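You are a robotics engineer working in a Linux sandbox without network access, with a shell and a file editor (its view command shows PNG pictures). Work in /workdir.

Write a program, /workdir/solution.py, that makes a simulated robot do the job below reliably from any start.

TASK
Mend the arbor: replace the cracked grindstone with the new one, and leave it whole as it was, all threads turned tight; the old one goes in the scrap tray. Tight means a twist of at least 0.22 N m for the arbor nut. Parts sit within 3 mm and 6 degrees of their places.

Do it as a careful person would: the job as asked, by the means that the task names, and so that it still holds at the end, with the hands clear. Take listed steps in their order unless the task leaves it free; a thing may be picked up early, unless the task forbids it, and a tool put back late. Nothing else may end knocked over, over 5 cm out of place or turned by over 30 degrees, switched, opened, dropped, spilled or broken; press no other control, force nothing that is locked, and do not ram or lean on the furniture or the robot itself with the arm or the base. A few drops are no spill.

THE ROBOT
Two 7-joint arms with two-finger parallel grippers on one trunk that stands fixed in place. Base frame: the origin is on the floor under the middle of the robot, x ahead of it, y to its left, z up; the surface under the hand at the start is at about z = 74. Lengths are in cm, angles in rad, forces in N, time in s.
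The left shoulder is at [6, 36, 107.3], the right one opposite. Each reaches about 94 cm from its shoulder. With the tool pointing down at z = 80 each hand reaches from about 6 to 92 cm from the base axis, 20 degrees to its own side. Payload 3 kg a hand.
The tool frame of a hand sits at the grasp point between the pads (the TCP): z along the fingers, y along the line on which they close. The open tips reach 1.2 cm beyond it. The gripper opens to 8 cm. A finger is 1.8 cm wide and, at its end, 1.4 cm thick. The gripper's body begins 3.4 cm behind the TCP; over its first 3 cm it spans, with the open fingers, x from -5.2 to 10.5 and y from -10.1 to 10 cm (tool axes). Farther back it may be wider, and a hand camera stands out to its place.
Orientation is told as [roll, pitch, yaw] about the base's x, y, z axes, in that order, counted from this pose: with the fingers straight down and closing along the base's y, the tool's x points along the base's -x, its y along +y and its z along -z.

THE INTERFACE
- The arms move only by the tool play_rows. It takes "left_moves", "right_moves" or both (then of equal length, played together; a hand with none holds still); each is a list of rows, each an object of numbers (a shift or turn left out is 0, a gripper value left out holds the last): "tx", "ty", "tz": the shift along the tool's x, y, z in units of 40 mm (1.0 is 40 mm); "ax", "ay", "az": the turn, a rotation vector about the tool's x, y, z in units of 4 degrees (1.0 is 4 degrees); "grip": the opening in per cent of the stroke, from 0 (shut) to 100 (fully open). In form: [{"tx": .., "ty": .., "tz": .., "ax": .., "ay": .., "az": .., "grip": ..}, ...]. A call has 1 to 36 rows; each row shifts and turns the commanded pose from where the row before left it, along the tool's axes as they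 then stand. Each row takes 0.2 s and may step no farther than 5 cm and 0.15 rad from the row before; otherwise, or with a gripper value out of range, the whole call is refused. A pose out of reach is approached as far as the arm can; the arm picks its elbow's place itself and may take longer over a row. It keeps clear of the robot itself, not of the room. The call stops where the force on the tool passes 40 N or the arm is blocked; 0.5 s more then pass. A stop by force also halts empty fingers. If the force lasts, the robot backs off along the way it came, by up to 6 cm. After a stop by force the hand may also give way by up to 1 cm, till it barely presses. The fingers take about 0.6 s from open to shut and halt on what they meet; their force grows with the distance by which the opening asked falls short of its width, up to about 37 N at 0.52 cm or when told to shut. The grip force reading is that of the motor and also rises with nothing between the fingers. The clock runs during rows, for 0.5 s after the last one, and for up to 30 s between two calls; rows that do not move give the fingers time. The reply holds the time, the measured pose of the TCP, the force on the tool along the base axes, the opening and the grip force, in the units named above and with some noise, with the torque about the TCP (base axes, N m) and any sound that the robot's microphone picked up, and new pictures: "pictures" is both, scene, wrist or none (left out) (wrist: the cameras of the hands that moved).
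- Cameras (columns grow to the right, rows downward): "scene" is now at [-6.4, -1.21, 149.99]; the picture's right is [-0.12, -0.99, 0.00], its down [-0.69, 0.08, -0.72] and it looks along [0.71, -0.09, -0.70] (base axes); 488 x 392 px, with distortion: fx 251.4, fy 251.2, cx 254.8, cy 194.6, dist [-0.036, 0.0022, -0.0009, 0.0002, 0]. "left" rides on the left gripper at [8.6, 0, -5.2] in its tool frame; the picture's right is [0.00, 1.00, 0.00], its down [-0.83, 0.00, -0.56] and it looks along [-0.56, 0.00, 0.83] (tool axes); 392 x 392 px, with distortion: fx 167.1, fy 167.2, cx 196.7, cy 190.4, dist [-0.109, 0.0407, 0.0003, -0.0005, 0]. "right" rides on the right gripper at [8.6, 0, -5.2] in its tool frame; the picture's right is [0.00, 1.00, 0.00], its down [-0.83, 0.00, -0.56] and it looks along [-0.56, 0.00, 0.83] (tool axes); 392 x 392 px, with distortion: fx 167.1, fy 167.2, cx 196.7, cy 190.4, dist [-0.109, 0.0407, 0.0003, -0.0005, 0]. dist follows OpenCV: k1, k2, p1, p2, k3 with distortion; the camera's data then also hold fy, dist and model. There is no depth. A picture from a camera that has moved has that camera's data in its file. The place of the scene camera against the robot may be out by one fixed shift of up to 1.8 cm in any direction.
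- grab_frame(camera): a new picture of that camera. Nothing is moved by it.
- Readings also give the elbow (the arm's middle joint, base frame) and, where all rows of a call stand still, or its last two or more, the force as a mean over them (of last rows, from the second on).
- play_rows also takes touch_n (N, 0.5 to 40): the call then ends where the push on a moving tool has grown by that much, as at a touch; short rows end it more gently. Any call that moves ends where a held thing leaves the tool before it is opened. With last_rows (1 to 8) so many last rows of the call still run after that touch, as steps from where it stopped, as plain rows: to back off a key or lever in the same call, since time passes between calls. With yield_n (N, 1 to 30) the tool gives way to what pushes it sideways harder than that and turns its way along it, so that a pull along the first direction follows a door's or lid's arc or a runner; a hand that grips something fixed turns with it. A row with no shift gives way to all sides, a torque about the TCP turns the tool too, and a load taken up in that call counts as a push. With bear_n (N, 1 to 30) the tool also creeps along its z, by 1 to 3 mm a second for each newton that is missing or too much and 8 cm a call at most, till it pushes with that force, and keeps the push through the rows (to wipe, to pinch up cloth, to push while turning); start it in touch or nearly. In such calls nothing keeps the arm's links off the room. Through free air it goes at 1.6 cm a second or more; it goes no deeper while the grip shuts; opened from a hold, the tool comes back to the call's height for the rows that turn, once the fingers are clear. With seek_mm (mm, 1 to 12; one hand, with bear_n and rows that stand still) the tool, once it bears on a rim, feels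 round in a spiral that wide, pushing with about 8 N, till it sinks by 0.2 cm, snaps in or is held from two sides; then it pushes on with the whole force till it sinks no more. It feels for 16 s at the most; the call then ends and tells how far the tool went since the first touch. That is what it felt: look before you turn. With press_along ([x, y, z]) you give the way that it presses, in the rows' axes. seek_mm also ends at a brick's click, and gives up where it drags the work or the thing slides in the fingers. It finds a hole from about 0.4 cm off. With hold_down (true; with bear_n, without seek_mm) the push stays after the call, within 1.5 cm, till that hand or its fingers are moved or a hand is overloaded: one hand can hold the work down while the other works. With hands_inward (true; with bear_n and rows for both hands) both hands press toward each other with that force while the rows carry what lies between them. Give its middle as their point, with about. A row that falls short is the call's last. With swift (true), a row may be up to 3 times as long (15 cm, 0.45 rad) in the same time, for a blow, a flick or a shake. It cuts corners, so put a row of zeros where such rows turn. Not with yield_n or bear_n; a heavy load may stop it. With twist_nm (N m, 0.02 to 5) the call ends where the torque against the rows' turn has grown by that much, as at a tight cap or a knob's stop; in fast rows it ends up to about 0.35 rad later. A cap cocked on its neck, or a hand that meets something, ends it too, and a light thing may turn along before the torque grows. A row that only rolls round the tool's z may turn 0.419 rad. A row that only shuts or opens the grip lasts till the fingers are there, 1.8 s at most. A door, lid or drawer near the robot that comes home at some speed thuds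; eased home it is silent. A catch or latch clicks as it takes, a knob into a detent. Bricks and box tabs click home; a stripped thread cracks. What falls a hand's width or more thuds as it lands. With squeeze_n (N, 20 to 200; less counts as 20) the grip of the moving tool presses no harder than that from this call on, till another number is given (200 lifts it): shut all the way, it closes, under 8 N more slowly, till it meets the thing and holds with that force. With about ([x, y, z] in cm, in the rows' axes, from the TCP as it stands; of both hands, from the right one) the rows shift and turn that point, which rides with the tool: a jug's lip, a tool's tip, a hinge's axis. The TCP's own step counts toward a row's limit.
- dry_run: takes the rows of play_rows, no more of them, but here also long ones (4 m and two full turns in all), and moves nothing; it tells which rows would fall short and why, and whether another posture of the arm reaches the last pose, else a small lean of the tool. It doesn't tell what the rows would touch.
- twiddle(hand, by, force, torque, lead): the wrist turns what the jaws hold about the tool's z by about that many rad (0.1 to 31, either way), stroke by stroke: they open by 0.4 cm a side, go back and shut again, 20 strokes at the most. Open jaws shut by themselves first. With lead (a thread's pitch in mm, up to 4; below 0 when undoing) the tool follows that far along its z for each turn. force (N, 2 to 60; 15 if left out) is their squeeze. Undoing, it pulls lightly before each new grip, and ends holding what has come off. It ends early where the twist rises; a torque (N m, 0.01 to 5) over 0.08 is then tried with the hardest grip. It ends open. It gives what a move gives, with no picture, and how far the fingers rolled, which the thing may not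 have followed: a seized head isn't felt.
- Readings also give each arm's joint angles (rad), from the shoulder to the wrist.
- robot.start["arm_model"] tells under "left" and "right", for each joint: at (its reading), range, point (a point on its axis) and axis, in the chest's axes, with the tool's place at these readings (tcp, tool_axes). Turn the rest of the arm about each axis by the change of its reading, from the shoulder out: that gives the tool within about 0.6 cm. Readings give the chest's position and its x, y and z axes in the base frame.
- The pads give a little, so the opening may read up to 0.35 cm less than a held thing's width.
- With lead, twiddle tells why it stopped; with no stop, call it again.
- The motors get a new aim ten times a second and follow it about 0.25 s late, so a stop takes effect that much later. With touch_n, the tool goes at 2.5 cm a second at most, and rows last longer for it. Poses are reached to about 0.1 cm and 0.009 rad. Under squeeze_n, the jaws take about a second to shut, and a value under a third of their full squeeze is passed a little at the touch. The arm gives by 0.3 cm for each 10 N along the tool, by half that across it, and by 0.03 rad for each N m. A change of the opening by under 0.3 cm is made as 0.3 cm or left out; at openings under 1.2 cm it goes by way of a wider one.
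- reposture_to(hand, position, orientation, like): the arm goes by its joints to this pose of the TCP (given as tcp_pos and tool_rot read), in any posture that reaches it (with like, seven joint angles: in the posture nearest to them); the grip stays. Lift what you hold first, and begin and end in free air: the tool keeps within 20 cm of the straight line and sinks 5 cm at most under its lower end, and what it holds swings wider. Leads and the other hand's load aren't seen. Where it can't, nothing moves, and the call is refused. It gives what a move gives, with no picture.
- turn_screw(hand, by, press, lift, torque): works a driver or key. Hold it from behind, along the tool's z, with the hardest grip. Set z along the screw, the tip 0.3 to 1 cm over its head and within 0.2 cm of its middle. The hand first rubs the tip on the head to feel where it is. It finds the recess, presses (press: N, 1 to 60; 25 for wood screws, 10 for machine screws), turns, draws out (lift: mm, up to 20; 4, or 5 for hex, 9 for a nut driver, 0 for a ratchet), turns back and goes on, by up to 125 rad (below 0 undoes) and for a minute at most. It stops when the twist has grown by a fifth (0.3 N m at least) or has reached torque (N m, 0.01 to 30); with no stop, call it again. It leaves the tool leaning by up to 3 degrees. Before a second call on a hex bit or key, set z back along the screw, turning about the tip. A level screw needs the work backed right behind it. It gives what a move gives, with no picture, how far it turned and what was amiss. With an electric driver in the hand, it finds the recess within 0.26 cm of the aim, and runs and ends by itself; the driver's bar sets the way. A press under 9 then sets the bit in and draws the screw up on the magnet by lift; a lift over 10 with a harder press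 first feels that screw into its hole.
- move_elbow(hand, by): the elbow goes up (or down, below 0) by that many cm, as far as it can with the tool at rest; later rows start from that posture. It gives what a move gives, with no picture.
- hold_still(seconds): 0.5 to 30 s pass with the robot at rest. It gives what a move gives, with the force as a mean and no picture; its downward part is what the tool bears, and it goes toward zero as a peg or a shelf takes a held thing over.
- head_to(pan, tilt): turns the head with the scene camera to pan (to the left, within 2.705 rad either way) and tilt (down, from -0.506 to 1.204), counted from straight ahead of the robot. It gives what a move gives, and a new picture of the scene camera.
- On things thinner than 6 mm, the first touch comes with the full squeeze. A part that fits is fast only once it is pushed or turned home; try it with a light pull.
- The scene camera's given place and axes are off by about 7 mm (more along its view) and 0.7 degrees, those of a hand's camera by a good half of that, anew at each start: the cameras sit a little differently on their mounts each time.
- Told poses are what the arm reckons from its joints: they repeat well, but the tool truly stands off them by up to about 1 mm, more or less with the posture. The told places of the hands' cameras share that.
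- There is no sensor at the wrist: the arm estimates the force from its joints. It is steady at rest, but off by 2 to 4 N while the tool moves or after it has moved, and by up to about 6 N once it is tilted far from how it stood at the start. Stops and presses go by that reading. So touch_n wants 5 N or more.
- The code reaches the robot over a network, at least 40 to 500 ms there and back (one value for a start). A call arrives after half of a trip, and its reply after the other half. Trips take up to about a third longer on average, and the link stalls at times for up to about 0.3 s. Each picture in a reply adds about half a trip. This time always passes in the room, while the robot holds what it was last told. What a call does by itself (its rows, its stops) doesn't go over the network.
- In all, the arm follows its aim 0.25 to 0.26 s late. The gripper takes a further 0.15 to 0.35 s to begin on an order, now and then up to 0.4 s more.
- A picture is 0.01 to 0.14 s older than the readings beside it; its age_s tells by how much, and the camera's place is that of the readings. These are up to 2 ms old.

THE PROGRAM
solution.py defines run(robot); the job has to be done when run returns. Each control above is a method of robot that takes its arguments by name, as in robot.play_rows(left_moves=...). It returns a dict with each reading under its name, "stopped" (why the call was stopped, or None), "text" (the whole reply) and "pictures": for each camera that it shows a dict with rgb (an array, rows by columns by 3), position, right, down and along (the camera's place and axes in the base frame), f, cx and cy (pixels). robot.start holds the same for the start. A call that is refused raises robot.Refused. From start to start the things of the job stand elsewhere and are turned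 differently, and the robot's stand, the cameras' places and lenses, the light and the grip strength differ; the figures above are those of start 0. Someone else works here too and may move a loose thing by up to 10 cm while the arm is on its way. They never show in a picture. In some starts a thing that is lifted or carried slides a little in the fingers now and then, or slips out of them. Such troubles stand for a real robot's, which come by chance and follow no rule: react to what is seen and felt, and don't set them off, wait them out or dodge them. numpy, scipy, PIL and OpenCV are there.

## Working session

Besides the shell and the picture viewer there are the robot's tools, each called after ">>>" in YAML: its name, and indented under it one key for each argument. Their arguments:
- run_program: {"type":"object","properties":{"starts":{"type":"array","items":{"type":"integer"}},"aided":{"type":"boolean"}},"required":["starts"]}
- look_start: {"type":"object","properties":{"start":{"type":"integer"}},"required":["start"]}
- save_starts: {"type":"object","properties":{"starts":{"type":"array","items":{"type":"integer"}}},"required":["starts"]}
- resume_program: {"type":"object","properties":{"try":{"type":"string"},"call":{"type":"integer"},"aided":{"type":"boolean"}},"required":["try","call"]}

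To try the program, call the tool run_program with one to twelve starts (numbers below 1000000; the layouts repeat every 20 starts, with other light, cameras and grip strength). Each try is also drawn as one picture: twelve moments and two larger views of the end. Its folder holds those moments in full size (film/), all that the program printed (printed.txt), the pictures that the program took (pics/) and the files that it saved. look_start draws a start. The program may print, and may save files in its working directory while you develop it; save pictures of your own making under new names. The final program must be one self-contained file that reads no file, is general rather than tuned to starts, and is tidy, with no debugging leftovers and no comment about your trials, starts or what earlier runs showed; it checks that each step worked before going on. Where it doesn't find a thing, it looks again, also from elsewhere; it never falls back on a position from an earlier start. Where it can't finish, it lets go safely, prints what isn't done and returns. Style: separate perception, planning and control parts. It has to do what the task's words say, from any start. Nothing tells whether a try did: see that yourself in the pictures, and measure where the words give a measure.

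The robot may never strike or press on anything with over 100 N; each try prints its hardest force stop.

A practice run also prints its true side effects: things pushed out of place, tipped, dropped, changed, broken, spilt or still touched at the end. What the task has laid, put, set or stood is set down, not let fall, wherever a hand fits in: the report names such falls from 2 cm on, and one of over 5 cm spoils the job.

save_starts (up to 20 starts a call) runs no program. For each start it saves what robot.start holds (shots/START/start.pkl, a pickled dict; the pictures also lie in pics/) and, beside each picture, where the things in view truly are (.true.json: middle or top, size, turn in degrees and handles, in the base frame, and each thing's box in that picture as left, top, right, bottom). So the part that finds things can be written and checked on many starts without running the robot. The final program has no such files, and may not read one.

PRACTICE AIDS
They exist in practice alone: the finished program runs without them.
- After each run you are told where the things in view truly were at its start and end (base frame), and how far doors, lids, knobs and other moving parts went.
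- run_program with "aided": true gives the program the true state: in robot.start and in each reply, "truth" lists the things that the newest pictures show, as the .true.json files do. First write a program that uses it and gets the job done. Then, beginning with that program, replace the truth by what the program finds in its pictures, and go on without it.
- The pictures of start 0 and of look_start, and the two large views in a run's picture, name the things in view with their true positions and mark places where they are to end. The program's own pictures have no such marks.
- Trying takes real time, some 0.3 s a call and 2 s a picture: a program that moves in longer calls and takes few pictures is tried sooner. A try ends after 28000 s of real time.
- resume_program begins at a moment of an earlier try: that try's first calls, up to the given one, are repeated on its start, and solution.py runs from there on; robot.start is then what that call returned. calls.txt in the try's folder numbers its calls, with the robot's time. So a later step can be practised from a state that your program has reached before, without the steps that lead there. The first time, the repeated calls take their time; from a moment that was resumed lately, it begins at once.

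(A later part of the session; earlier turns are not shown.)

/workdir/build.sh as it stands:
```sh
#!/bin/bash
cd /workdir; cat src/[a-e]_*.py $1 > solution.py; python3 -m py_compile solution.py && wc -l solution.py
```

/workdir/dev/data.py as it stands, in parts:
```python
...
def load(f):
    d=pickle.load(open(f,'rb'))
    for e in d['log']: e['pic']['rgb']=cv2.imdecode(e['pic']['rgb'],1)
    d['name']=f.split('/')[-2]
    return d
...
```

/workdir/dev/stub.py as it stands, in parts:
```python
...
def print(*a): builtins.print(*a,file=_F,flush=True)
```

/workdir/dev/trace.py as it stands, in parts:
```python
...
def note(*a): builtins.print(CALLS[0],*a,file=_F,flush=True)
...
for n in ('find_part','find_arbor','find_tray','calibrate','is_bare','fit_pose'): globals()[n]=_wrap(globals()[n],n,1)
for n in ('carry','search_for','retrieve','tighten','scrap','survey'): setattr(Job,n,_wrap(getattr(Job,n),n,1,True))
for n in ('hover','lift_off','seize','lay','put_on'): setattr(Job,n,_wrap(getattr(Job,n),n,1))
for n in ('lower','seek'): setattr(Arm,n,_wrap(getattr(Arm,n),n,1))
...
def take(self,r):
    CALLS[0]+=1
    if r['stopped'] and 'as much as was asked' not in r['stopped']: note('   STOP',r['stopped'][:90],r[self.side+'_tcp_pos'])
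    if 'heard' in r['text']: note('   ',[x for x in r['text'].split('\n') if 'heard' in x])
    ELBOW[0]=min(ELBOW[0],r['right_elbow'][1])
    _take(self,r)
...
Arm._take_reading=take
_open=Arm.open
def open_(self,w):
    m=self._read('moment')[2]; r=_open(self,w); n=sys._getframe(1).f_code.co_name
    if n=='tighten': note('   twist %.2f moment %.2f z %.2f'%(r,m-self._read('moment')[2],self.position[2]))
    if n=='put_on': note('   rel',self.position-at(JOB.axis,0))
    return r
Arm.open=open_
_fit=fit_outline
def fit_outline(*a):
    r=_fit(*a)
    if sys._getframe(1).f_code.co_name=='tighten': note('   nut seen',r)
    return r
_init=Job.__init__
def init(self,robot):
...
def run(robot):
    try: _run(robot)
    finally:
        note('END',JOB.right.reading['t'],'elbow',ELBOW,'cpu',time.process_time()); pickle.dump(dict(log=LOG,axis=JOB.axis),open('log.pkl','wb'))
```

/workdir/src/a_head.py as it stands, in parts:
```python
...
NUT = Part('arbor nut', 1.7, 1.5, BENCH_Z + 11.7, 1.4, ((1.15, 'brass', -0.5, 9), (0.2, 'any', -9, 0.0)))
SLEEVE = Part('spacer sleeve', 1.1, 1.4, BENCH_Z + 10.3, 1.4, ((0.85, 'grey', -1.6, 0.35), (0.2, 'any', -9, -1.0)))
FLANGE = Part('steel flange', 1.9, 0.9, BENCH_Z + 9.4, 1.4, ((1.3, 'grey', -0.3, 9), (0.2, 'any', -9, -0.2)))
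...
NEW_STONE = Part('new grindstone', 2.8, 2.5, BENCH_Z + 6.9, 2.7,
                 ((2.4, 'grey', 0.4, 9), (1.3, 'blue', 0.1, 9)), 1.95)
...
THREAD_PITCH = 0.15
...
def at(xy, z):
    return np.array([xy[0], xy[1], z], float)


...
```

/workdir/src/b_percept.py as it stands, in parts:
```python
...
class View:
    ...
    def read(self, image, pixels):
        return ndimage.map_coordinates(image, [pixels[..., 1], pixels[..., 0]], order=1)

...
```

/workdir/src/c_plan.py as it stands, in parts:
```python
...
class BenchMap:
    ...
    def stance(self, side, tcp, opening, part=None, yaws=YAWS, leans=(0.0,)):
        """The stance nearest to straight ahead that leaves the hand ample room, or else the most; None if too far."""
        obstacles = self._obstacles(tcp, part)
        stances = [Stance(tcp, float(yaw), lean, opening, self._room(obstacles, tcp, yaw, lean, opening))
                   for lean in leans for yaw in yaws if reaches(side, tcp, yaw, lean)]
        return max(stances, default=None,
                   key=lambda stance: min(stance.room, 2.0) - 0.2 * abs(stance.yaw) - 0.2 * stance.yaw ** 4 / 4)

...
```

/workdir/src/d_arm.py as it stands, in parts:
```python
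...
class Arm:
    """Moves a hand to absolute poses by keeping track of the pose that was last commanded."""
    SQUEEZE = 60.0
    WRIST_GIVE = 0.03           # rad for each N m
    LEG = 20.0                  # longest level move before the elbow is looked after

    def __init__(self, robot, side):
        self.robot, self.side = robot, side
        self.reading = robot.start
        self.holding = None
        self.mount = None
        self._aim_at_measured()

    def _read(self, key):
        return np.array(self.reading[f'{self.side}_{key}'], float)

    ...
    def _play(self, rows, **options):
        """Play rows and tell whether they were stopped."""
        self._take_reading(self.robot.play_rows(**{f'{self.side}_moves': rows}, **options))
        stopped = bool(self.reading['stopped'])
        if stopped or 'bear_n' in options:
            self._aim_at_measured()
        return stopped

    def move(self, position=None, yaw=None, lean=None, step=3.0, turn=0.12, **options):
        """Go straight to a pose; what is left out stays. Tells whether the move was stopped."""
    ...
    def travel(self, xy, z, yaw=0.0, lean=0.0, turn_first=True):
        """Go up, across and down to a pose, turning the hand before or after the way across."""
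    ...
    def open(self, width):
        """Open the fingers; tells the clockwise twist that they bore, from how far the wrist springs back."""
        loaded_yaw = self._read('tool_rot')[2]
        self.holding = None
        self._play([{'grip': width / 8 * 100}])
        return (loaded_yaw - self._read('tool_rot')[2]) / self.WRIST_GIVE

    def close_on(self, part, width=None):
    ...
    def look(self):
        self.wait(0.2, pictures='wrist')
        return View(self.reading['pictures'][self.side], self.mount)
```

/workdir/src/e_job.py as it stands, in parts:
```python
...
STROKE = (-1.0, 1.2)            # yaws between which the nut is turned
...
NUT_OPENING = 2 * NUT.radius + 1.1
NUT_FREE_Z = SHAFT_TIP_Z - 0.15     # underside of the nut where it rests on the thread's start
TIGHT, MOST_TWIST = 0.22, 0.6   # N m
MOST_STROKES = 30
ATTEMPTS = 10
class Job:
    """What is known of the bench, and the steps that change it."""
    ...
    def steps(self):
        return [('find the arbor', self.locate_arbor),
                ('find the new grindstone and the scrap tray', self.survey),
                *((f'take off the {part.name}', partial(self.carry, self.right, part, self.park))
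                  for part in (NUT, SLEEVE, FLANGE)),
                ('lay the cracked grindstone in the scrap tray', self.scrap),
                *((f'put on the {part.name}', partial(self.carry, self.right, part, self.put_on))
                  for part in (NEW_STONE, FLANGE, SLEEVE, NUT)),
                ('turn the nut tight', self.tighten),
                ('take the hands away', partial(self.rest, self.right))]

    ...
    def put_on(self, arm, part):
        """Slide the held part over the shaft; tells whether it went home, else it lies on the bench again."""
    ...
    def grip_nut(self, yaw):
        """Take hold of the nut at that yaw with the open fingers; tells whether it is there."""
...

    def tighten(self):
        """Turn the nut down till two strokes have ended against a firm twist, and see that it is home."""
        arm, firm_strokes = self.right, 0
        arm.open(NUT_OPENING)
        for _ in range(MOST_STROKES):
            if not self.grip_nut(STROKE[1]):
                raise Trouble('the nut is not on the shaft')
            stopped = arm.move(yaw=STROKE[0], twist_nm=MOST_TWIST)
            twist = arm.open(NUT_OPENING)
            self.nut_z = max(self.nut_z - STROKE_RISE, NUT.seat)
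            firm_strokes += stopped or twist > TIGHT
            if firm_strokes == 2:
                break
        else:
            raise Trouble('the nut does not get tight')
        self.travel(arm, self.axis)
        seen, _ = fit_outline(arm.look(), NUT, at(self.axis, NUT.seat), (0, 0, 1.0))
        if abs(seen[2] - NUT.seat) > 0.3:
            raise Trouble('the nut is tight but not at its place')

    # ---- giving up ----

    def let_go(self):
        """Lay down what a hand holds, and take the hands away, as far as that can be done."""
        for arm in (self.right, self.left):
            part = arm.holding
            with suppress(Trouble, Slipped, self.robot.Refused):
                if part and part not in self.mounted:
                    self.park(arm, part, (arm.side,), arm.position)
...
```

```bash
cd /workdir && cut -c1-260 runs/015_start20/printed.txt; cat dev/e4.py; grep -h "stopped:" runs/00[3-7]*/printed.txt | cut -c1-330 | tail -8
```

```text
start [ 71.53 -10.97  86.76] -0.548 [-1.3, 0.5, 1.5] Mz -0.21 39.9 | 86.4 -67.0 row 15 (right hand): the torque grew by 
cw 0.30 [ 71.51 -10.98  86.72] 0.494 [-1.4, 1.4, 0.7] Mz -0.18 40.2 | 86.4 -67.0 row 2 (right hand): the torque grew by  
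cw 0.40 [ 71.5  -10.98  86.71] 0.407 [-0.1, -0.9, 1.0] Mz -0.11 40.3 | 86.4 -71.0 row 3 (right hand): the torque grew by  
cw 0.50 [ 71.52 -10.97  86.73] 0.426 [-0.1, -0.9, 1.2] Mz -0.14 39.9 | 86.4 -71.0 row 3 (right hand): the torque grew by  
cw 0.60 [ 71.54 -10.97  86.74] -0.284 [-2.0, -0.9, 1.2] Mz 0.17 39.5 | 86.4 -72.0  
cw 0.80 [ 71.56 -10.98  86.75] -0.285 [-1.1, -0.6, 1.7] Mz 0.14 39.4 | 86.4 -73.0  
cw 1.00 [ 71.54 -10.98  86.8 ] -0.281 [-0.3, -0.3, 1.9] Mz 0.18 38.9 | 86.4 -73.0  
ccw 0.20 [ 71.53 -10.98  86.81] -0.272 [-0.5, -0.5, 2.1] Mz 0.03 40.0 | 86.4 -72.0 row 2 (right hand): the torque grew by  
ccw 0.30 [ 71.55 -11.02  86.69] -0.292 [-0.3, 0.6, 1.0] Mz 0.38 39.6 | 86.4 -70.0 row 2 (right hand): the torque grew by  
ccw 0.40 [ 71.54 -10.98  86.69] -0.262 [0.9, -2.0, 1.0] Mz 0.36 40.0 | 86.4 -68.0 row 3 (right hand): the torque grew by  
ccw 0.50 [ 71.56 -10.98  86.83] 0.188 [-1.9, -0.5, 2.7] Mz -0.1 40.1 | 86.4 -42.0  
twiddle [ 71.54 -11.07  86.79] -1.56 [-1.1, 0.0, 0.8] Mz 0.04 0.0 | 86.4 -72.0  ['fingers rolled: 2.007', 'strokes: 4']
def run(robot):
    A=Arm(robot,'right'); L=Arm(robot,'left')
    L.go([45,35,112])
    c=np.array([71.5,-11,0]); D=ori(0)
    A.go(c+[0,0,92],D,grip=70)
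    for k in range(2): A.go(A.cp)
    for k in range(4): A.go(A.cp+[0.04,0,0])
    for k in range(4): A.go(A.cp+[-0.04,0,0],tail=2)
    for k in range(3): A.go(A.cp+[0,1,0])
    for k in range(3): A.go(A.cp+[0,-1,0],tail=2)
    for k in range(4): A.go(A.cp+(c+[0,0,92]-A.p)*0.7)
    A.go(c+[0,0,86.7],ori(-0.8),step=1.5)
    for k in range(22):
        z=A.p[2]
        A.last=robot.twiddle(hand='right',by=-2.4,force=20,lead=-1.5); A.show('twiddle'); A.sync()
        if 'come off' in A.last['text']: break
        A.go([c[0],c[1],A.p[2]],ori(-0.8),astep=0.14,quiet=True)
    tr(A.snap(),'arbor nut')
202.4 twiddle -> [71.46, -11.04, 88.01] [-0.003, 0.014, -2.265] F [-0.9, 1.1, -3.5] M [-0.14, -0.13, -0.1] gap 3.36 18.3 stop it has come off its thread and is still held j7 -3.323 ['fingers rolled: -4.014', 'strokes: 2', 'stopped: it has come off its thread and is still held']
```

```bash
cd /workdir && ls runs/028_start5 runs/014* ; ls runs; for s in 0 1 2 3 4 5 6 7 8 9 10 11 12 13 14 15 16 17 18 19; do python3 - <<EOF
import json,glob
for f in sorted(glob.glob('shots/$s/**/*.true.json',recursive=True)):
    d=json.load(open(f)); d=d if isinstance(d,list) else d.get('things',d)
    n=[t for t in d if t['name']=='arbor nut']
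    if n: print($s,n[0].get('centre'),n[0].get('yaw')); break
EOF
done; grep -h "" runs/014*/printed.txt | cut -c1-220 | tail -30
```

```text
runs/014_start20:
calls.txt
film
film.png
pics
printed.txt
solution.py

runs/028_start5:
calls.txt
film
film.png
log.pkl
notes.txt
pics
printed.txt
solution.py
002_start0
003_start0
004_start0
005_start0
006_start0
007_start0
008_start0
009_start0
010_start0
011_start0
012_start20
013_start20
014_start20
015_start20
016_start20
017_start1
018_start0
018_start12
018_start13
018_start15
018_start18
018_start4
018_start5
018_start9
019_start5
020_start5
021_start15
022_start15
023_start15
024_start13
024_start5
025_start13
026_start1
026_start3
027_start1
027_start3
028_start5
028_start9
029_start5
0 [71.5, -11.0, 86.4] -90.0
1 [66.5, -11.0, 86.4] -90.0
2 [71.5, -16.0, 86.4] -90.0
3 [66.5, -11.0, 86.4] -90.0
4 [61.5, -16.0, 86.4] -90.0
5 [46.5, -11.0, 86.4] -90.0
6 [66.5, -11.0, 86.4] -90.0
7 [66.5, -16.0, 86.4] -90.0
8 [76.5, -11.0, 86.4] -90.0
9 [46.5, -11.0, 86.4] -90.0
10 [66.5, -11.0, 86.4] -90.0
11 [46.5, -11.0, 86.4] -90.0
12 [71.5, -11.0, 86.4] -90.0
13 [76.5, -11.0, 86.4] -90.0
14 [56.5, -16.0, 86.4] -90.0
15 [71.5, -21.0, 86.4] -90.0
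16 [66.5, -11.0, 86.4] -90.0
17 [46.5, -11.0, 86.4] -90.0
18 [56.5, -16.0, 86.4] -90.0
19 [66.5, -11.0, 86.4] -90.0
ccw14 [ 71.51 -10.98  87.58] 1.173 [-1.2, 0.1, 1.6] Mz 0.05 | 87.2 -1.0 0  
pull [ 71.48 -11.    88.07] 1.171 [-2.0, -0.1, 2.1] Mz -0.1 | 87.7 -1.0 0  
off [ 71.48 -11.    88.07] 1.171 [-2.0, -0.1, 2.1] Mz -0.1 | 87.7 -1.0 0  
up [ 71.49 -11.    88.49] 1.073 [-2.0, -0.6, -0.4] Mz -0.12 | 88.1 -6.0 0  
down [ 71.52 -11.02  87.62] 1.075 [0.4, 1.0, 0.9] Mz 0.22 | 87.2 -6.0 0 row 8 (right hand): the force on the to 
cw [ 71.49 -10.97  87.58] -1.129 [3.4, 0.3, 2.1] Mz 0.15 | 87.2 -132.0 0  
cw0 [ 71.48 -10.93  87.37] -1.096 [-2.1, 5.9, 0.8] Mz 0.02 | 87.1 102.0 0  
cw7 [ 71.49 -10.93  87.04] -1.082 [-0.1, 4.1, 2.0] Mz 0.09 | 86.7 -62.0 0  
cw13 [ 71.5  -10.97  86.76] -0.548 [-1.3, 0.5, 1.5] Mz -0.21 | 86.4 -67.0 0 row 15 (right hand): the torque grew by 
more [ 71.5  -10.97  86.75] -0.564 [-1.9, -1.4, 1.3] Mz 0.27 | 86.4 -68.0 0  
more [ 71.5  -10.96  86.75] -0.597 [0.4, 0.7, 1.0] Mz 0.39 | 86.4 -69.0 0  
more [ 71.49 -10.96  86.75] -0.63 [-3.1, -0.2, 1.3] Mz 0.25 | 86.4 -70.0 0  
more [ 71.48 -10.95  86.75] -0.665 [-1.6, -0.1, 1.2] Mz 0.22 | 86.4 -71.0 0  
more [ 71.47 -10.94  86.75] -0.707 [1.1, 3.4, 0.6] Mz 0.11 | 86.4 -72.0 0  
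more [ 71.47 -10.93  86.75] -0.74 [0.6, 2.3, -1.8] Mz 0.18 | 86.4 -72.0 0  
more [ 71.47 -10.93  86.75] -0.778 [-2.6, 0.2, 2.1] Mz 0.01 | 86.4 -72.0 0  
more [ 71.49 -10.94  86.75] -0.815 [-2.8, -0.3, 2.8] Mz 0.13 | 86.4 -72.0 0  
more [ 71.47 -10.93  86.75] -0.847 [0.6, 2.8, 1.3] Mz 0.17 | 86.4 -72.0 0  
more [ 71.47 -10.92  86.75] -0.876 [-2.2, -0.4, 0.5] Mz 0.35 | 86.4 -72.0 0  
more [ 71.48 -10.93  86.75] -0.911 [-2.7, 0.3, 3.4] Mz 0.32 | 86.4 -72.0 0  
more [ 71.47 -10.92  86.75] -0.944 [0.7, -0.4, 2.0] Mz 0.59 | 86.4 -72.0 0  
more [ 71.5  -10.95  86.75] -0.988 [0.3, 1.8, 1.7] Mz 0.31 | 86.4 -73.0 0  
more [ 71.5  -10.94  86.75] -1.021 [-1.6, 0.2, 1.8] Mz 0.18 | 86.4 -73.0 0  
```

```bash
cd /workdir && python3 - <<'EOF'
import pickle,glob
for f in sorted(glob.glob('runs/*/log.pkl')):
    try: d=pickle.load(open(f,'rb'))
    except Exception as e: print(f,e); continue
    log=d['log'] if isinstance(d,dict) else d
    out=[]
    for e in log:
        for t in e.get('truth') or []:
            if t['name']=='arbor nut':
                v=(t['centre'][2],t['yaw'])
                if not out or out[-1]!=v: out.append(v)
    print(f,out[-4:])
EOF
cut -c1-200 runs/016_start20/printed.txt | tail -40; cat dev/e10.py
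```

```text
runs/017_start1/log.pkl [(74.8, -65.0), (90.0, -65.0), (87.2, -65.0), (86.4, -126.0)]
runs/018_start0/log.pkl [(74.8, -69.0), (90.0, -69.0), (87.2, -69.0), (86.4, -130.0)]
runs/018_start12/log.pkl [(74.8, -66.0), (90.2, -66.0), (87.2, -66.0), (86.8, 113.0)]
runs/018_start13/log.pkl [(86.4, -90.0), (89.9, 0.0), (89.8, -67.0), (74.7, -67.0)]
runs/018_start15/log.pkl [(74.8, -63.0), (89.9, -63.0), (87.2, -63.0), (86.4, -123.0)]
runs/018_start18/log.pkl [(74.8, -67.0), (90.0, -67.0), (87.2, -67.0), (86.4, -127.0)]
runs/018_start4/log.pkl [(74.8, -67.0), (90.0, -67.0), (87.2, -67.0), (86.4, -127.0)]
runs/018_start5/log.pkl [(86.4, -90.0), (90.0, 3.0), (90.0, -65.0), (74.7, -65.0)]
runs/018_start9/log.pkl [(74.8, -66.0), (89.9, -66.0), (87.2, -66.0), (87.1, 137.0)]
runs/024_start13/log.pkl [(86.4, -90.0), (90.4, -65.0), (74.7, -65.0)]
runs/024_start5/log.pkl [(86.4, -90.0), (75.7, -48.0)]
runs/026_start1/log.pkl [(86.4, -90.0), (74.7, -62.0), (74.7, -64.0), (74.7, -65.0)]
runs/026_start3/log.pkl [(86.4, -90.0), (74.7, -66.0), (75.7, 132.0)]
runs/027_start1/log.pkl [(90.1, -64.0), (74.7, -64.0), (74.7, -124.0), (74.7, -91.0)]
runs/027_start3/log.pkl [(86.4, -90.0), (90.5, -66.0), (74.7, -66.0), (75.7, -123.0)]
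runs/028_start5/log.pkl [(74.7, -66.0), (90.1, -66.0), (74.7, -66.0), (86.4, -143.0)]
runs/028_start9/log.pkl [(86.4, -90.0), (90.5, -67.0), (74.7, -67.0), (86.4, -145.0)]
5.5 go [ 55  22 108] -> [54.98, 22.0, 108.09] [0.005, -0.969, -1.579] F [1.5, -1.0, 1.7] M [0.32, 0.44, -0.09] gap 7.99 0.1 ey 37.6 
0.05 stopped in row 4 (right hand): the torque grew by the amount asked; the commanded pose is now the measured one
0.1 stopped in row 3 (right hand): the torque grew by the amount asked; the commanded pose is now the measured one
0.15 None
0.2 None
0.25 None
58.4 go [ 66.5 -11.   78. ] -> [63.65, -10.82, 77.95] [-0.002, -0.007, 0.009] F [-7.1, -2.2, 2.4] M [0.06, -0.45, 0.01] gap 2.41 0.1 ey -28.11 
70.5 go [ 66.5 -11.   76. ] -> [63.63, -11.03, 76.02] [0.003, -0.007, 0.002] F [-7.0, 1.7, 3.0] M [-0.26, -0.64, 0.02] gap 2.41 0.0 ey -27.7 
86.4 go [ 66.5 -17.   78. ] -> [66.69, -17.04, 78.03] [-0.004, 0.011, 0.0] F [-1.6, -0.3, -0.2] M [-0.13, -0.26, 0.06] gap 2.41 0.1 ey -30.09 
def run(robot):
    A=Arm(robot,'right'); L=Arm(robot,'left')
    L.go([55,30,110],quiet=True); L.go([55,22,108],ori(-np.pi/2,0.97))
    A.go([55,-12,98],ori(0),quiet=True); L.snap(); pickle.dump(A.last,open('a0.pkl','wb'))
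    A.go([55,-12,98],ori(np.pi/2),quiet=True); L.snap(); pickle.dump(A.last,open('a1.pkl','wb'))
    for tw in (0.05,0.1,0.15,0.2,0.25):
        A.go(A.cp,ori(0.3),quiet=True);A.go(A.cp,ori(0.6),quiet=True); A.go(A.cp,ori(-0.3),astep=0.05,twist_nm=tw,quiet=True); print(tw,A.last['stopped'])
    L.go([50,35,110],ori(0),quiet=True)
    # probe the back of the hand against the old stone (r 2.8, z 80.9..83.4) and the nut
    c=np.array([71.5,-11.0,0])
    for z,y in ((78.0,0),(76.0,0),(78.0,-6)):
        A.go([58,-11+y,92],ori(0),quiet=True,grip=30); A.go([60,-11+y,z+4],quiet=True); A.go([61,-11+y,z],quiet=True)
        A.go([66.5,-11+y,z],step=0.15,touch_n=7); A.go([60,-11+y,z],quiet=True); A.go([60,-11+y,92],quiet=True)
```

```bash
cd /workdir && python3 - <<'EOF'
import re
p='src/e_job.py'; s=open(p).read()
a=s.index('    def tighten(self):'); b=s.index('    # ---- giving up ----')
s=s[:a]+'''    def turn_nut_down(self, most_twist):
        """One stroke on the nut; tells whether it ended against that twist."""
        arm = self.right
        if not self.grip_nut(STROKE[1]):
            raise Slipped
        firm = arm.move(yaw=STROKE[0], twist_nm=most_twist)
        arm.open(NUT_OPENING)
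        self.nut_z = max(self.nut_z - THREAD_PITCH * (STROKE[1] - arm.yaw) / (2 * np.pi), NUT.seat)
        return firm

    def nut_is_home(self):
        self.travel(self.right, self.axis)
        seen, outline = fit_outline(self.right.look(), NUT, at(self.axis, NUT.seat + 0.3), (0, 0, 0.7))
        self.nut_z = float(np.clip(seen[2], NUT.seat, NUT_FREE_Z))
        return outline > 0.3 and seen[2] < NUT.seat + 0.2

    def screw_on(self, arm, nut):
        """Turn the nut on till it is firm twice running and is seen at its place, then pull it tight."""
        if not self.put_on(arm, nut):
            return False
        firm_strokes = 0
        for _ in range(MOST_STROKES):
            firm_strokes = firm_strokes + 1 if self.turn_nut_down(FIRM_TWIST) else 0
            if firm_strokes >= 2 and self.nut_is_home():
                for _ in range(2):
                    self.turn_nut_down(MOST_TWIST)
                return True
        return False

'''+s[b:]
s=s.replace("TIGHT, MOST_TWIST = 0.22, 0.6   # N m\nMOST_STROKES = 30","FIRM_TWIST, MOST_TWIST = 0.35, 0.6  # N m; both are well over the 0.22 that counts as tight\nMOST_STROKES = 36")
s=s.replace("""                  for part in (NEW_STONE, FLANGE, SLEEVE, NUT)),
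                ('turn the nut tight', self.tighten),""","""                  for part in (NEW_STONE, FLANGE, SLEEVE)),
                ('put on the arbor nut and turn it tight', partial(self.carry, self.right, NUT, self.screw_on)),""")
open(p,'w').write(s)
p='src/d_arm.py'; s=open(p).read()
s=s.replace('''        """Open the fingers; tells the clockwise twist that they bore, from how far the wrist springs back."""
        loaded_yaw = self._read('tool_rot')[2]
        self.holding = None
        self._play([{'grip': width / 8 * 100}])
        return (loaded_yaw - self._read('tool_rot')[2]) / self.WRIST_GIVE
''','''        self.holding = None
        self._play([{'grip': width / 8 * 100}])
''').replace("    WRIST_GIVE = 0.03           # rad for each N m\n","")
open(p,'w').write(s)
p='src/c_plan.py'; s=open(p).read()
s=s.replace("0.2 * stance.yaw ** 4 / 4)","0.05 * stance.yaw ** 4)")
open(p,'w').write(s)
p='dev/trace.py'; s=open(p).read()
s=s.replace("'retrieve','tighten',","'retrieve','screw_on',").replace("'lay','put_on'):","'lay','put_on','nut_is_home'):")
a=s.index('_open=Arm.open'); b=s.index('_fit=fit_outline')
s=s[:a]+'''_open=Arm.open
def open_(self,w):
    _open(self,w); n=sys._getframe(1).f_code.co_name
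    if n=='put_on': note('   rel',self.position-at(JOB.axis,0),_nut(self))
Arm.open=open_
def _nut(A):
    return [(t['centre'][2],t['yaw']) for t in A.reading.get('truth') or [] if t['name']=='arbor nut']
_tn=Job.turn_nut_down
def tn(self,tw):
    r=_tn(self,tw); STROKES.append('%s%.1f'%('F' if r else '.',STROKE[1]-self.right.yaw)); return r
STROKES=[]
Job.turn_nut_down=tn
'''+s[b:]
s=s.replace("co_name=='tighten': note('   nut seen',r)","co_name=='nut_is_home': note('   nut seen',r,_nut(JOB.right))")
s=s.replace("if r['stopped'] and 'as much as was asked' not in r['stopped']:","if r['stopped'] and 'as much as was asked' not in r['stopped'] and 'torque grew' not in r['stopped']:")
s=s.replace("note('END',","note('strokes',*STROKES); note('END',")
open(p,'w').write(s)
EOF
./build.sh dev/trace.py
cat > dev/sum.sh <<'EOF'
#!/bin/bash
# short digest of a batch: dev/sum.sh 030
cd /workdir; for d in runs/$1_*; do echo "== $d: $(cat $d/printed.txt | tail -1 | cut -c1-250)"; grep -E "!!|STOP|search_for|retrieve|fit_pose|nut seen|strokes|END|False|heard|-> None$" $d/notes.txt | grep -v "hover\|seek ->\|it sank and bears\|left the tool; the commanded pose is now the \[" | cut -c1-${2:-170}; done
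EOF
chmod +x dev/sum.sh
```

```text
1144 solution.py
```

>>> run_program:
  starts: [0,13,4,14,15,7]
  aided: true

```text
start 0: the program ran to its end; ended at 763 s after 423 calls; force stops 0; side effects: none; picture: runs/030_start0/film.png
truly, at the start (base frame, cm): new grindstone middle [57.0, -19.3, 75.2], turned 134.0 degrees; steel flange middle [71.5, -11.0, 83.8], turned -90.0 degrees; spacer sleeve middle [71.5, -11.0, 85.0], turned -90.0 degrees; arbor nut middle [71.5, -11.0, 86.4], turned -90.0 degrees; cracked grindstone middle [71.5, -11.0, 82.1], turned -90.0 degrees; arbor tray top [73.0, 12.2, 74.4], turned -118.0 degrees; polish bar middle [64.0, 28.5, 74.8], turned 3.0 degrees; scrap tray middle [73.0, 12.2, 75.5], turned -118.0 degrees; dressing stick middle [79.5, 28.5, 74.8], turned -4.0 degrees; brown mailer right inner wall middle [64.8, 40.6, 74.1], turned to 0.0 degrees (shut 90.0, open 0.0); brown mailer right wall top middle [64.8, 44.5, 74.1], turned to 0.0 degrees (shut 90.0, open 0.0)
truly, at the end (base frame, cm): new grindstone middle [71.5, -11.1, 82.1], turned 159.0 degrees; steel flange middle [71.4, -11.0, 83.8], turned -90.0 degrees; spacer sleeve middle [71.4, -11.0, 85.0], turned -90.0 degrees; arbor nut middle [71.5, -11.0, 86.4], turned -142.0 degrees; cracked grindstone middle [73.3, 12.3, 75.6], turned -78.0 degrees; arbor tray top [73.0, 12.2, 74.4], turned -118.0 degrees; brown mailer right front ear middle [55.3, 49.9, 74.1], turned to -0.0 degrees (shut 90.0, open 0.0); brown mailer right inner wall middle [64.8, 40.6, 74.1], turned to 0.0 degrees (shut 90.0, open 0.0); polish bar middle [64.0, 28.5, 74.8], turned 3.0 degrees; brown mailer right wall top middle [64.8, 44.5, 74.1], turned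 to 0.0 degrees (shut 90.0, open 0.0); brown mailer right outer wall middle [64.8, 48.5, 74.1], turned to -0.0 degrees (shut 90.0, open 0.0)
truly, parts that move: brown mailer right inner wall turns from 90 (shut) to 0 (open) degrees: 0 at the start, 0 to 0 on the way, 0 at the end; brown mailer right wall top turns from 90 (shut) to 0 (open) degrees: 0 at the start, 0 to 0 on the way, 0 at the end; brown mailer right front ear turns from 90 (shut) to 0 (open) degrees: -0 at the start, -0 to -0 on the way, -0 at the end; brown mailer right outer wall turns from 90 (shut) to 0 (open) degrees: -0 at the start, -0 to -0 on the way, -0 at the end; brown mailer right back ear turns from 90 (shut) to 0 (open) degrees: 0 at the start, 0 to 0 on the way, 0 at the end; brown mailer right lid wing turns from 90 (shut) to 0 (open) degrees: 0 at the start, 0 to 0 on the way, 0 at the end
The arbor is mended.

start 13: the program ran to its end; ended at 862 s after 425 calls; force stops 0; side effects: none; picture: runs/030_start13/film.png
truly, at the start (base frame, cm): new grindstone middle [74.1, -27.6, 75.2], turned -179.0 degrees; steel flange middle [76.5, -11.0, 83.8], turned -90.0 degrees; arbor nut middle [76.5, -11.0, 86.4], turned -90.0 degrees; cracked grindstone middle [76.5, -11.0, 82.1], turned -90.0 degrees; arbor tray top [81.2, 10.5, 74.4], turned -112.0 degrees; polish bar middle [69.0, 28.5, 74.8], turned 3.0 degrees; scrap tray middle [81.2, 10.5, 75.5], turned -112.0 degrees
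truly, at the end (base frame, cm): new grindstone middle [76.5, -11.0, 82.1], turned -179.0 degrees; steel flange middle [76.6, -11.0, 83.8], turned -90.0 degrees; spacer sleeve middle [76.5, -11.0, 85.0], turned -90.0 degrees; arbor nut middle [76.5, -11.0, 86.4], turned -142.0 degrees; cracked grindstone middle [80.4, 10.7, 75.6], turned -90.0 degrees; arbor tray top [81.2, 10.5, 74.4], turned -112.0 degrees; brown mailer right front ear middle [60.3, 49.9, 74.1], turned to -0.0 degrees (shut 90.0, open 0.0)
truly, parts that move: brown mailer right inner wall turns from 90 (shut) to 0 (open) degrees: 0 at the start, 0 to 0 on the way, 0 at the end; brown mailer right front ear turns from 90 (shut) to 0 (open) degrees: -0 at the start, -0 to -0 on the way, -0 at the end; brown mailer right wall top turns from 90 (shut) to 0 (open) degrees: 0 at the start, 0 to 0 on the way, 0 at the end; brown mailer right outer wall turns from 90 (shut) to 0 (open) degrees: -0 at the start, -0 to -0 on the way, -0 at the end; brown mailer right back ear turns from 90 (shut) to 0 (open) degrees: 0 at the start, 0 to 0 on the way, 0 at the end; brown mailer right lid wing turns from 90 (shut) to 0 (open) degrees: 0 at the start, 0 to 0 on the way, 0 at the end
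The arbor is mended.

start 4: the program ran to its end; ended at 747 s after 360 calls; force stops 0; side effects: none; picture: runs/030_start4/film.png
truly, at the start (base frame, cm): new grindstone middle [68.0, -9.3, 75.2], turned -176.0 degrees; steel flange middle [61.5, -16.0, 83.8], turned -90.0 degrees; spacer sleeve middle [61.5, -16.0, 85.0], turned -90.0 degrees; arbor nut middle [61.5, -16.0, 86.4], turned -90.0 degrees; cracked grindstone middle [61.5, -16.0, 82.1], turned -90.0 degrees; arbor tray top [54.1, 5.7, 74.4], turned -60.0 degrees; leaflet middle [86.8, -4.5, 87.3], turned -102.0 degrees; dressing stick middle [69.5, 23.5, 74.8], turned -4.0 degrees; scrap tray middle [54.1, 5.7, 75.5], turned -60.0 degrees; polish bar middle [54.0, 23.5, 74.8], turned 3.0 degrees
truly, at the end (base frame, cm): new grindstone middle [61.5, -16.0, 82.1], turned -171.0 degrees; steel flange middle [61.4, -16.0, 83.8], turned -90.0 degrees; spacer sleeve middle [61.5, -15.9, 85.0], turned -90.0 degrees; arbor nut middle [61.5, -16.0, 86.4], turned -142.0 degrees; cracked grindstone middle [54.3, 5.8, 75.6], turned -101.0 degrees; arbor tray top [54.1, 5.7, 74.4], turned -60.0 degrees; brown mailer right front ear middle [45.3, 44.9, 74.1], turned to -0.0 degrees (shut 90.0, open 0.0); brown mailer right wall top middle [54.7, 39.5, 74.1], turned to 0.0 degrees (shut 90.0, open 0.0); brown mailer right inner wall middle [54.7, 35.6, 74.1], turned to 0.0 degrees (shut 90.0, open 0.0); brown mailer right outer wall middle [54.7, 43.5, 74.1], turned to -0.0 degrees (shut 90.0, open 0.0); polish bar middle [54.0, 23.5, 74.8], turned 3.0 degrees; brown mailer front wall middle [45.2, 57.0, 74.1], turned to -0.0 degrees (shut 90.0, open 0.0); brown mailer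 middle [54.7, 57.0, 74.1], turned -90.0 degrees; brown mailer right back ear middle [64.1, 44.9, 74.1], turned to 0.0 degrees (shut 90.0, open 0.0)
truly, parts that move: brown mailer right inner wall turns from 90 (shut) to 0 (open) degrees: 0 at the start, 0 to 0 on the way, 0 at the end; brown mailer right wall top turns from 90 (shut) to 0 (open) degrees: 0 at the start, 0 to 0 on the way, 0 at the end; brown mailer right outer wall turns from 90 (shut) to 0 (open) degrees: -0 at the start, -0 to -0 on the way, -0 at the end; brown mailer right front ear turns from 90 (shut) to 0 (open) degrees: -0 at the start, -0 to -0 on the way, -0 at the end; brown mailer front wall turns from 90 (shut) to 0 (open) degrees: -0 at the start, -0 to -0 on the way, -0 at the end; brown mailer right back ear turns from 90 (shut) to 0 (open) degrees: 0 at the start, 0 to 0 on the way, 0 at the end
The arbor is mended.

start 14: the program ran to its end; ended at 808 s after 415 calls; force stops 0; side effects: none; picture: runs/030_start14/film.png
truly, at the start (base frame, cm): new grindstone middle [47.3, -13.4, 75.2], turned -152.0 degrees; steel flange middle [56.5, -16.0, 83.8], turned -90.0 degrees; spacer sleeve middle [56.5, -16.0, 85.0], turned -90.0 degrees; arbor nut middle [56.5, -16.0, 86.4], turned -90.0 degrees; cracked grindstone middle [56.5, -16.0, 82.1], turned -90.0 degrees; arbor tray top [47.3, 1.4, 74.4], turned -76.0 degrees; polish bar middle [49.0, 23.5, 74.8], turned 3.0 degrees; dressing stick middle [64.5, 23.5, 74.8], turned -4.0 degrees; scrap tray middle [47.3, 1.4, 75.5], turned -76.0 degrees; brown mailer right inner wall middle [49.7, 35.6, 74.1], turned to 0.0 degrees (shut 90.0, open 0.0); leaflet middle [83.7, -4.9, 87.3], turned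 -103.0 degrees
truly, at the end (base frame, cm): new grindstone middle [56.6, -15.9, 82.1], turned -129.0 degrees; steel flange middle [56.6, -16.0, 83.8], turned -103.0 degrees; spacer sleeve middle [56.6, -16.0, 85.0], turned -90.0 degrees; arbor nut middle [56.5, -16.0, 86.4], turned -140.0 degrees; cracked grindstone middle [47.4, 1.4, 75.6], turned -115.0 degrees; arbor tray top [47.3, 1.4, 74.4], turned -76.0 degrees; brown mailer right front ear middle [40.3, 44.9, 74.1], turned to -0.0 degrees (shut 90.0, open 0.0); brown mailer right wall top middle [49.7, 39.5, 74.1], turned to 0.0 degrees (shut 90.0, open 0.0); brown mailer right inner wall middle [49.7, 35.6, 74.1], turned to 0.0 degrees (shut 90.0, open 0.0); brown mailer right outer wall middle [49.7, 43.5, 74.1], turned to -0.0 degrees (shut 90.0, open 0.0); polish bar middle [49.0, 23.5, 74.8], turned 3.0 degrees; brown mailer right back ear middle [59.1, 44.9, 74.1], turned to 0.0 degrees (shut 90.0, open 0.0); brown mailer front wall middle [40.2, 57.0, 74.1], turned to -0.0 degrees (shut 90.0, open 0.0); brown mailer middle [49.7, 57.0, 74.1], turned -90.0 degrees; brown mailer back wall middle [59.3, 57.0, 74.1], turned to -0.0 degrees (shut 90.0, open 0.0); dressing stick middle [64.5, 23.5, 74.8], turned -4.0 degrees
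truly, parts that move: brown mailer right inner wall turns from 90 (shut) to 0 (open) degrees: 0 at the start, 0 to 0 on the way, 0 at the end; brown mailer right wall top turns from 90 (shut) to 0 (open) degrees: 0 at the start, 0 to 0 on the way, 0 at the end; brown mailer right outer wall turns from 90 (shut) to 0 (open) degrees: -0 at the start, -0 to -0 on the way, -0 at the end; brown mailer right front ear turns from 90 (shut) to 0 (open) degrees: -0 at the start, -0 to -0 on the way, -0 at the end; brown mailer right back ear turns from 90 (shut) to 0 (open) degrees: 0 at the start, 0 to 0 on the way, 0 at the end; brown mailer front wall turns from 90 (shut) to 0 (open) degrees: -0 at the start, -0 to -0 on the way, -0 at the end; brown mailer back wall turns from 90 (shut) to 0 (open) degrees: -0 at the start, -0 to -0 on the way, -0 at the end
The arbor is mended.

start 15: the program ran to its end; ended at 726 s after 344 calls; force stops 0; side effects: none; picture: runs/030_start15/film.png
truly, at the start (base frame, cm): new grindstone middle [78.0, -26.4, 75.2], turned 161.0 degrees; steel flange middle [71.5, -21.0, 83.8], turned -90.0 degrees; spacer sleeve middle [71.5, -21.0, 85.0], turned -90.0 degrees; arbor nut middle [71.5, -21.0, 86.4], turned -90.0 degrees; cracked grindstone middle [71.5, -21.0, 82.1], turned -90.0 degrees; arbor tray top [69.9, 1.9, 74.4], turned -80.0 degrees; polish bar middle [64.0, 18.5, 74.8], turned 3.0 degrees; scrap tray middle [69.9, 1.9, 75.5], turned -80.0 degrees
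truly, at the end (base frame, cm): new grindstone middle [71.5, -21.0, 82.1], turned 161.0 degrees; steel flange middle [71.5, -21.0, 83.8], turned -90.0 degrees; arbor nut middle [71.5, -21.0, 86.4], turned -142.0 degrees; cracked grindstone middle [70.1, 2.1, 75.6], turned -119.0 degrees; arbor tray top [69.9, 1.9, 74.4], turned -80.0 degrees; brown mailer right front ear middle [55.3, 39.9, 74.1], turned to -0.0 degrees (shut 90.0, open 0.0); brown mailer front wall middle [55.2, 52.0, 74.1], turned to -0.0 degrees (shut 90.0, open 0.0); brown mailer right outer wall middle [64.7, 38.5, 74.1], turned to -0.0 degrees (shut 90.0, open 0.0); brown mailer right wall top middle [64.7, 34.5, 74.1], turned to 0.0 degrees (shut 90.0, open 0.0); brown mailer right inner wall middle [64.7, 30.6, 74.1], turned to 0.0 degrees (shut 90.0, open 0.0); brown mailer middle [64.7, 52.0, 74.1], turned -90.0 degrees
truly, parts that move: brown mailer right front ear turns from 90 (shut) to 0 (open) degrees: -0 at the start, -0 to -0 on the way, -0 at the end; brown mailer right inner wall turns from 90 (shut) to 0 (open) degrees: 0 at the start, 0 to 0 on the way, 0 at the end; brown mailer right wall top turns from 90 (shut) to 0 (open) degrees: 0 at the start, 0 to 0 on the way, 0 at the end; brown mailer front wall turns from 90 (shut) to 0 (open) degrees: -0 at the start, -0 to -0 on the way, -0 at the end; brown mailer right outer wall turns from 90 (shut) to 0 (open) degrees: -0 at the start, -0 to -0 on the way, -0 at the end; brown mailer right back ear turns from 90 (shut) to 0 (open) degrees: 0 at the start, 0 to 0 on the way, 0 at the end
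The arbor is mended.

start 7: the program ran to its end; ended at 747 s after 363 calls; force stops 0; side effects: none; picture: runs/030_start7/film.png
truly, at the start (base frame, cm): new grindstone middle [63.2, -39.1, 75.2], turned -15.0 degrees; steel flange middle [66.5, -16.0, 83.8], turned -90.0 degrees; arbor nut middle [66.5, -16.0, 86.4], turned -90.0 degrees; cracked grindstone middle [66.5, -16.0, 82.1], turned -90.0 degrees; arbor tray top [55.8, -5.5, 74.4], turned -100.0 degrees; scrap tray middle [55.8, -5.5, 75.5], turned -100.0 degrees; polish bar middle [59.0, 23.5, 74.8], turned 3.0 degrees
truly, at the end (base frame, cm): new grindstone middle [66.6, -16.0, 82.1], turned -15.0 degrees; steel flange middle [66.4, -16.0, 83.8], turned -101.0 degrees; arbor nut middle [66.5, -16.0, 86.4], turned -140.0 degrees; cracked grindstone middle [56.0, -5.4, 75.6], turned -61.0 degrees; arbor tray top [55.8, -5.5, 74.4], turned -100.0 degrees; brown mailer right front ear middle [50.3, 44.9, 74.1], turned to -0.0 degrees (shut 90.0, open 0.0); brown mailer right wall top middle [59.7, 39.5, 74.1], turned to 0.0 degrees (shut 90.0, open 0.0); brown mailer right inner wall middle [59.7, 35.6, 74.1], turned to 0.0 degrees (shut 90.0, open 0.0); brown mailer right outer wall middle [59.7, 43.5, 74.1], turned to -0.0 degrees (shut 90.0, open 0.0); brown mailer front wall middle [50.2, 57.0, 74.1], turned to -0.0 degrees (shut 90.0, open 0.0); polish bar middle [59.0, 23.5, 74.8], turned 3.0 degrees; scrap tray middle [55.8, -5.5, 75.5], turned -100.0 degrees; brown mailer middle [59.7, 57.0, 74.1], turned -90.0 degrees
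truly, parts that move: brown mailer right inner wall turns from 90 (shut) to 0 (open) degrees: 0 at the start, 0 to 0 on the way, 0 at the end; brown mailer right front ear turns from 90 (shut) to 0 (open) degrees: -0 at the start, -0 to -0 on the way, -0 at the end; brown mailer right wall top turns from 90 (shut) to 0 (open) degrees: 0 at the start, 0 to 0 on the way, 0 at the end; brown mailer right outer wall turns from 90 (shut) to 0 (open) degrees: -0 at the start, -0 to -0 on the way, -0 at the end; brown mailer front wall turns from 90 (shut) to 0 (open) degrees: -0 at the start, -0 to -0 on the way, -0 at the end; brown mailer right back ear turns from 90 (shut) to 0 (open) degrees: 0 at the start, 0 to 0 on the way, 0 at the end
The arbor is mended.
```

```bash
cd /workdir && dev/sum.sh 030
```

```text
== runs/030_start0: The arbor is mended.
239    find_part new grindstone [ 56.97 -19.33  74.  ] 1.50 -> None
408    nut seen (array([ 71.48, -11.09,  85.83]), 0.5742346048355103) [(86.4, -141.0)]
423 strokes .2.2 .2.2 .2.2 .2.2 .2.2 .2.2 .2.2 .2.2 .2.2 .2.2 .2.2 .2.2 .2.2 .2.2 F2.0 F0.2 .2.2 .2.2
423 END 762.9 elbow [-37.29] cpu 8.539077974
== runs/030_start13: The arbor is mended.
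408    nut seen (array([ 76.5 , -11.03,  85.66]), 0.562822163105011) [(86.4, -139.0)]
425 strokes .2.2 .2.2 F0.2 .2.2 .2.2 .2.2 .2.2 F0.6 .2.2 .2.2 .2.2 F2.0 .2.2 .2.2 .2.2 .2.2 F1.0 F0.4 .2.2 .2.2
425 END 861.6 elbow [-37.1] cpu 8.234119563
== runs/030_start14: The arbor is mended.
146     ['heard: thud']
167 !! Slipped  in lay [('right', array([61.92,  0.02, 79.38]), 2.59, 'stopped in row 8 (right hand): the held thing left the tool; the commanded pose is now the measured
177    find_part steel flange [61.92  0.02 74.  ] 1.50 -> None
290 !! Slipped  in seize [('right', array([ 56.26, -31.47,  82.37]), 0.0, 'stopped in row 4 (right hand): the held thing left the tool; the commanded pose is now the meas
401    nut seen (array([ 56.52, -15.98,  85.56]), 0.6073169112205505) [(86.4, -144.0)]
415 strokes .2.2 .2.2 .2.2 .2.2 F1.2 .2.2 .2.2 .2.2 .2.2 .2.2 .2.2 .2.2 .2.2 .2.2 .2.2 F0.6 F0.2 .2.2 F0.5
415 END 807.6 elbow [-36.49] cpu 8.56602403
== runs/030_start15: The arbor is mended.
329    nut seen (array([ 71.52, -20.99,  85.68]), 0.6022030115127563) [(86.4, -139.0)]
344 strokes .2.2 .2.2 .2.2 .2.2 .2.2 .2.2 .2.2 .2.2 .2.2 .2.2 .2.2 .2.2 .2.2 .2.2 F2.0 F0.1 .2.2 .2.2
344 END 725.5 elbow [-38.6] cpu 6.530492925
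== runs/030_start4: The arbor is mended.
183    find_part new grindstone [68.24 -9.3  74.  ] 1.50 -> None
346    nut seen (array([ 61.5 , -16.  ,  85.72]), 0.6548678874969482) [(86.4, -141.0)]
360 strokes .2.2 .2.2 .2.2 .2.2 .2.2 .2.2 .2.2 .2.2 .2.2 .2.2 .2.2 .2.2 .2.2 .2.2 F1.9 F0.1 .2.2 F0.7
360 END 747.3 elbow [-37.01] cpu 6.810898742
== runs/030_start7: The arbor is mended.
348    nut seen (array([ 66.48, -15.94,  85.7 ]), 0.63260817527771) [(86.4, -138.0)]
363 strokes .2.2 .2.2 .2.2 .2.2 .2.2 .2.2 .2.2 .2.2 .2.2 .2.2 .2.2 .2.2 .2.2 .2.2 F2.0 F0.1 .2.2 .2.2
363 END 747.2 elbow [-38.51] cpu 6.878039941
```

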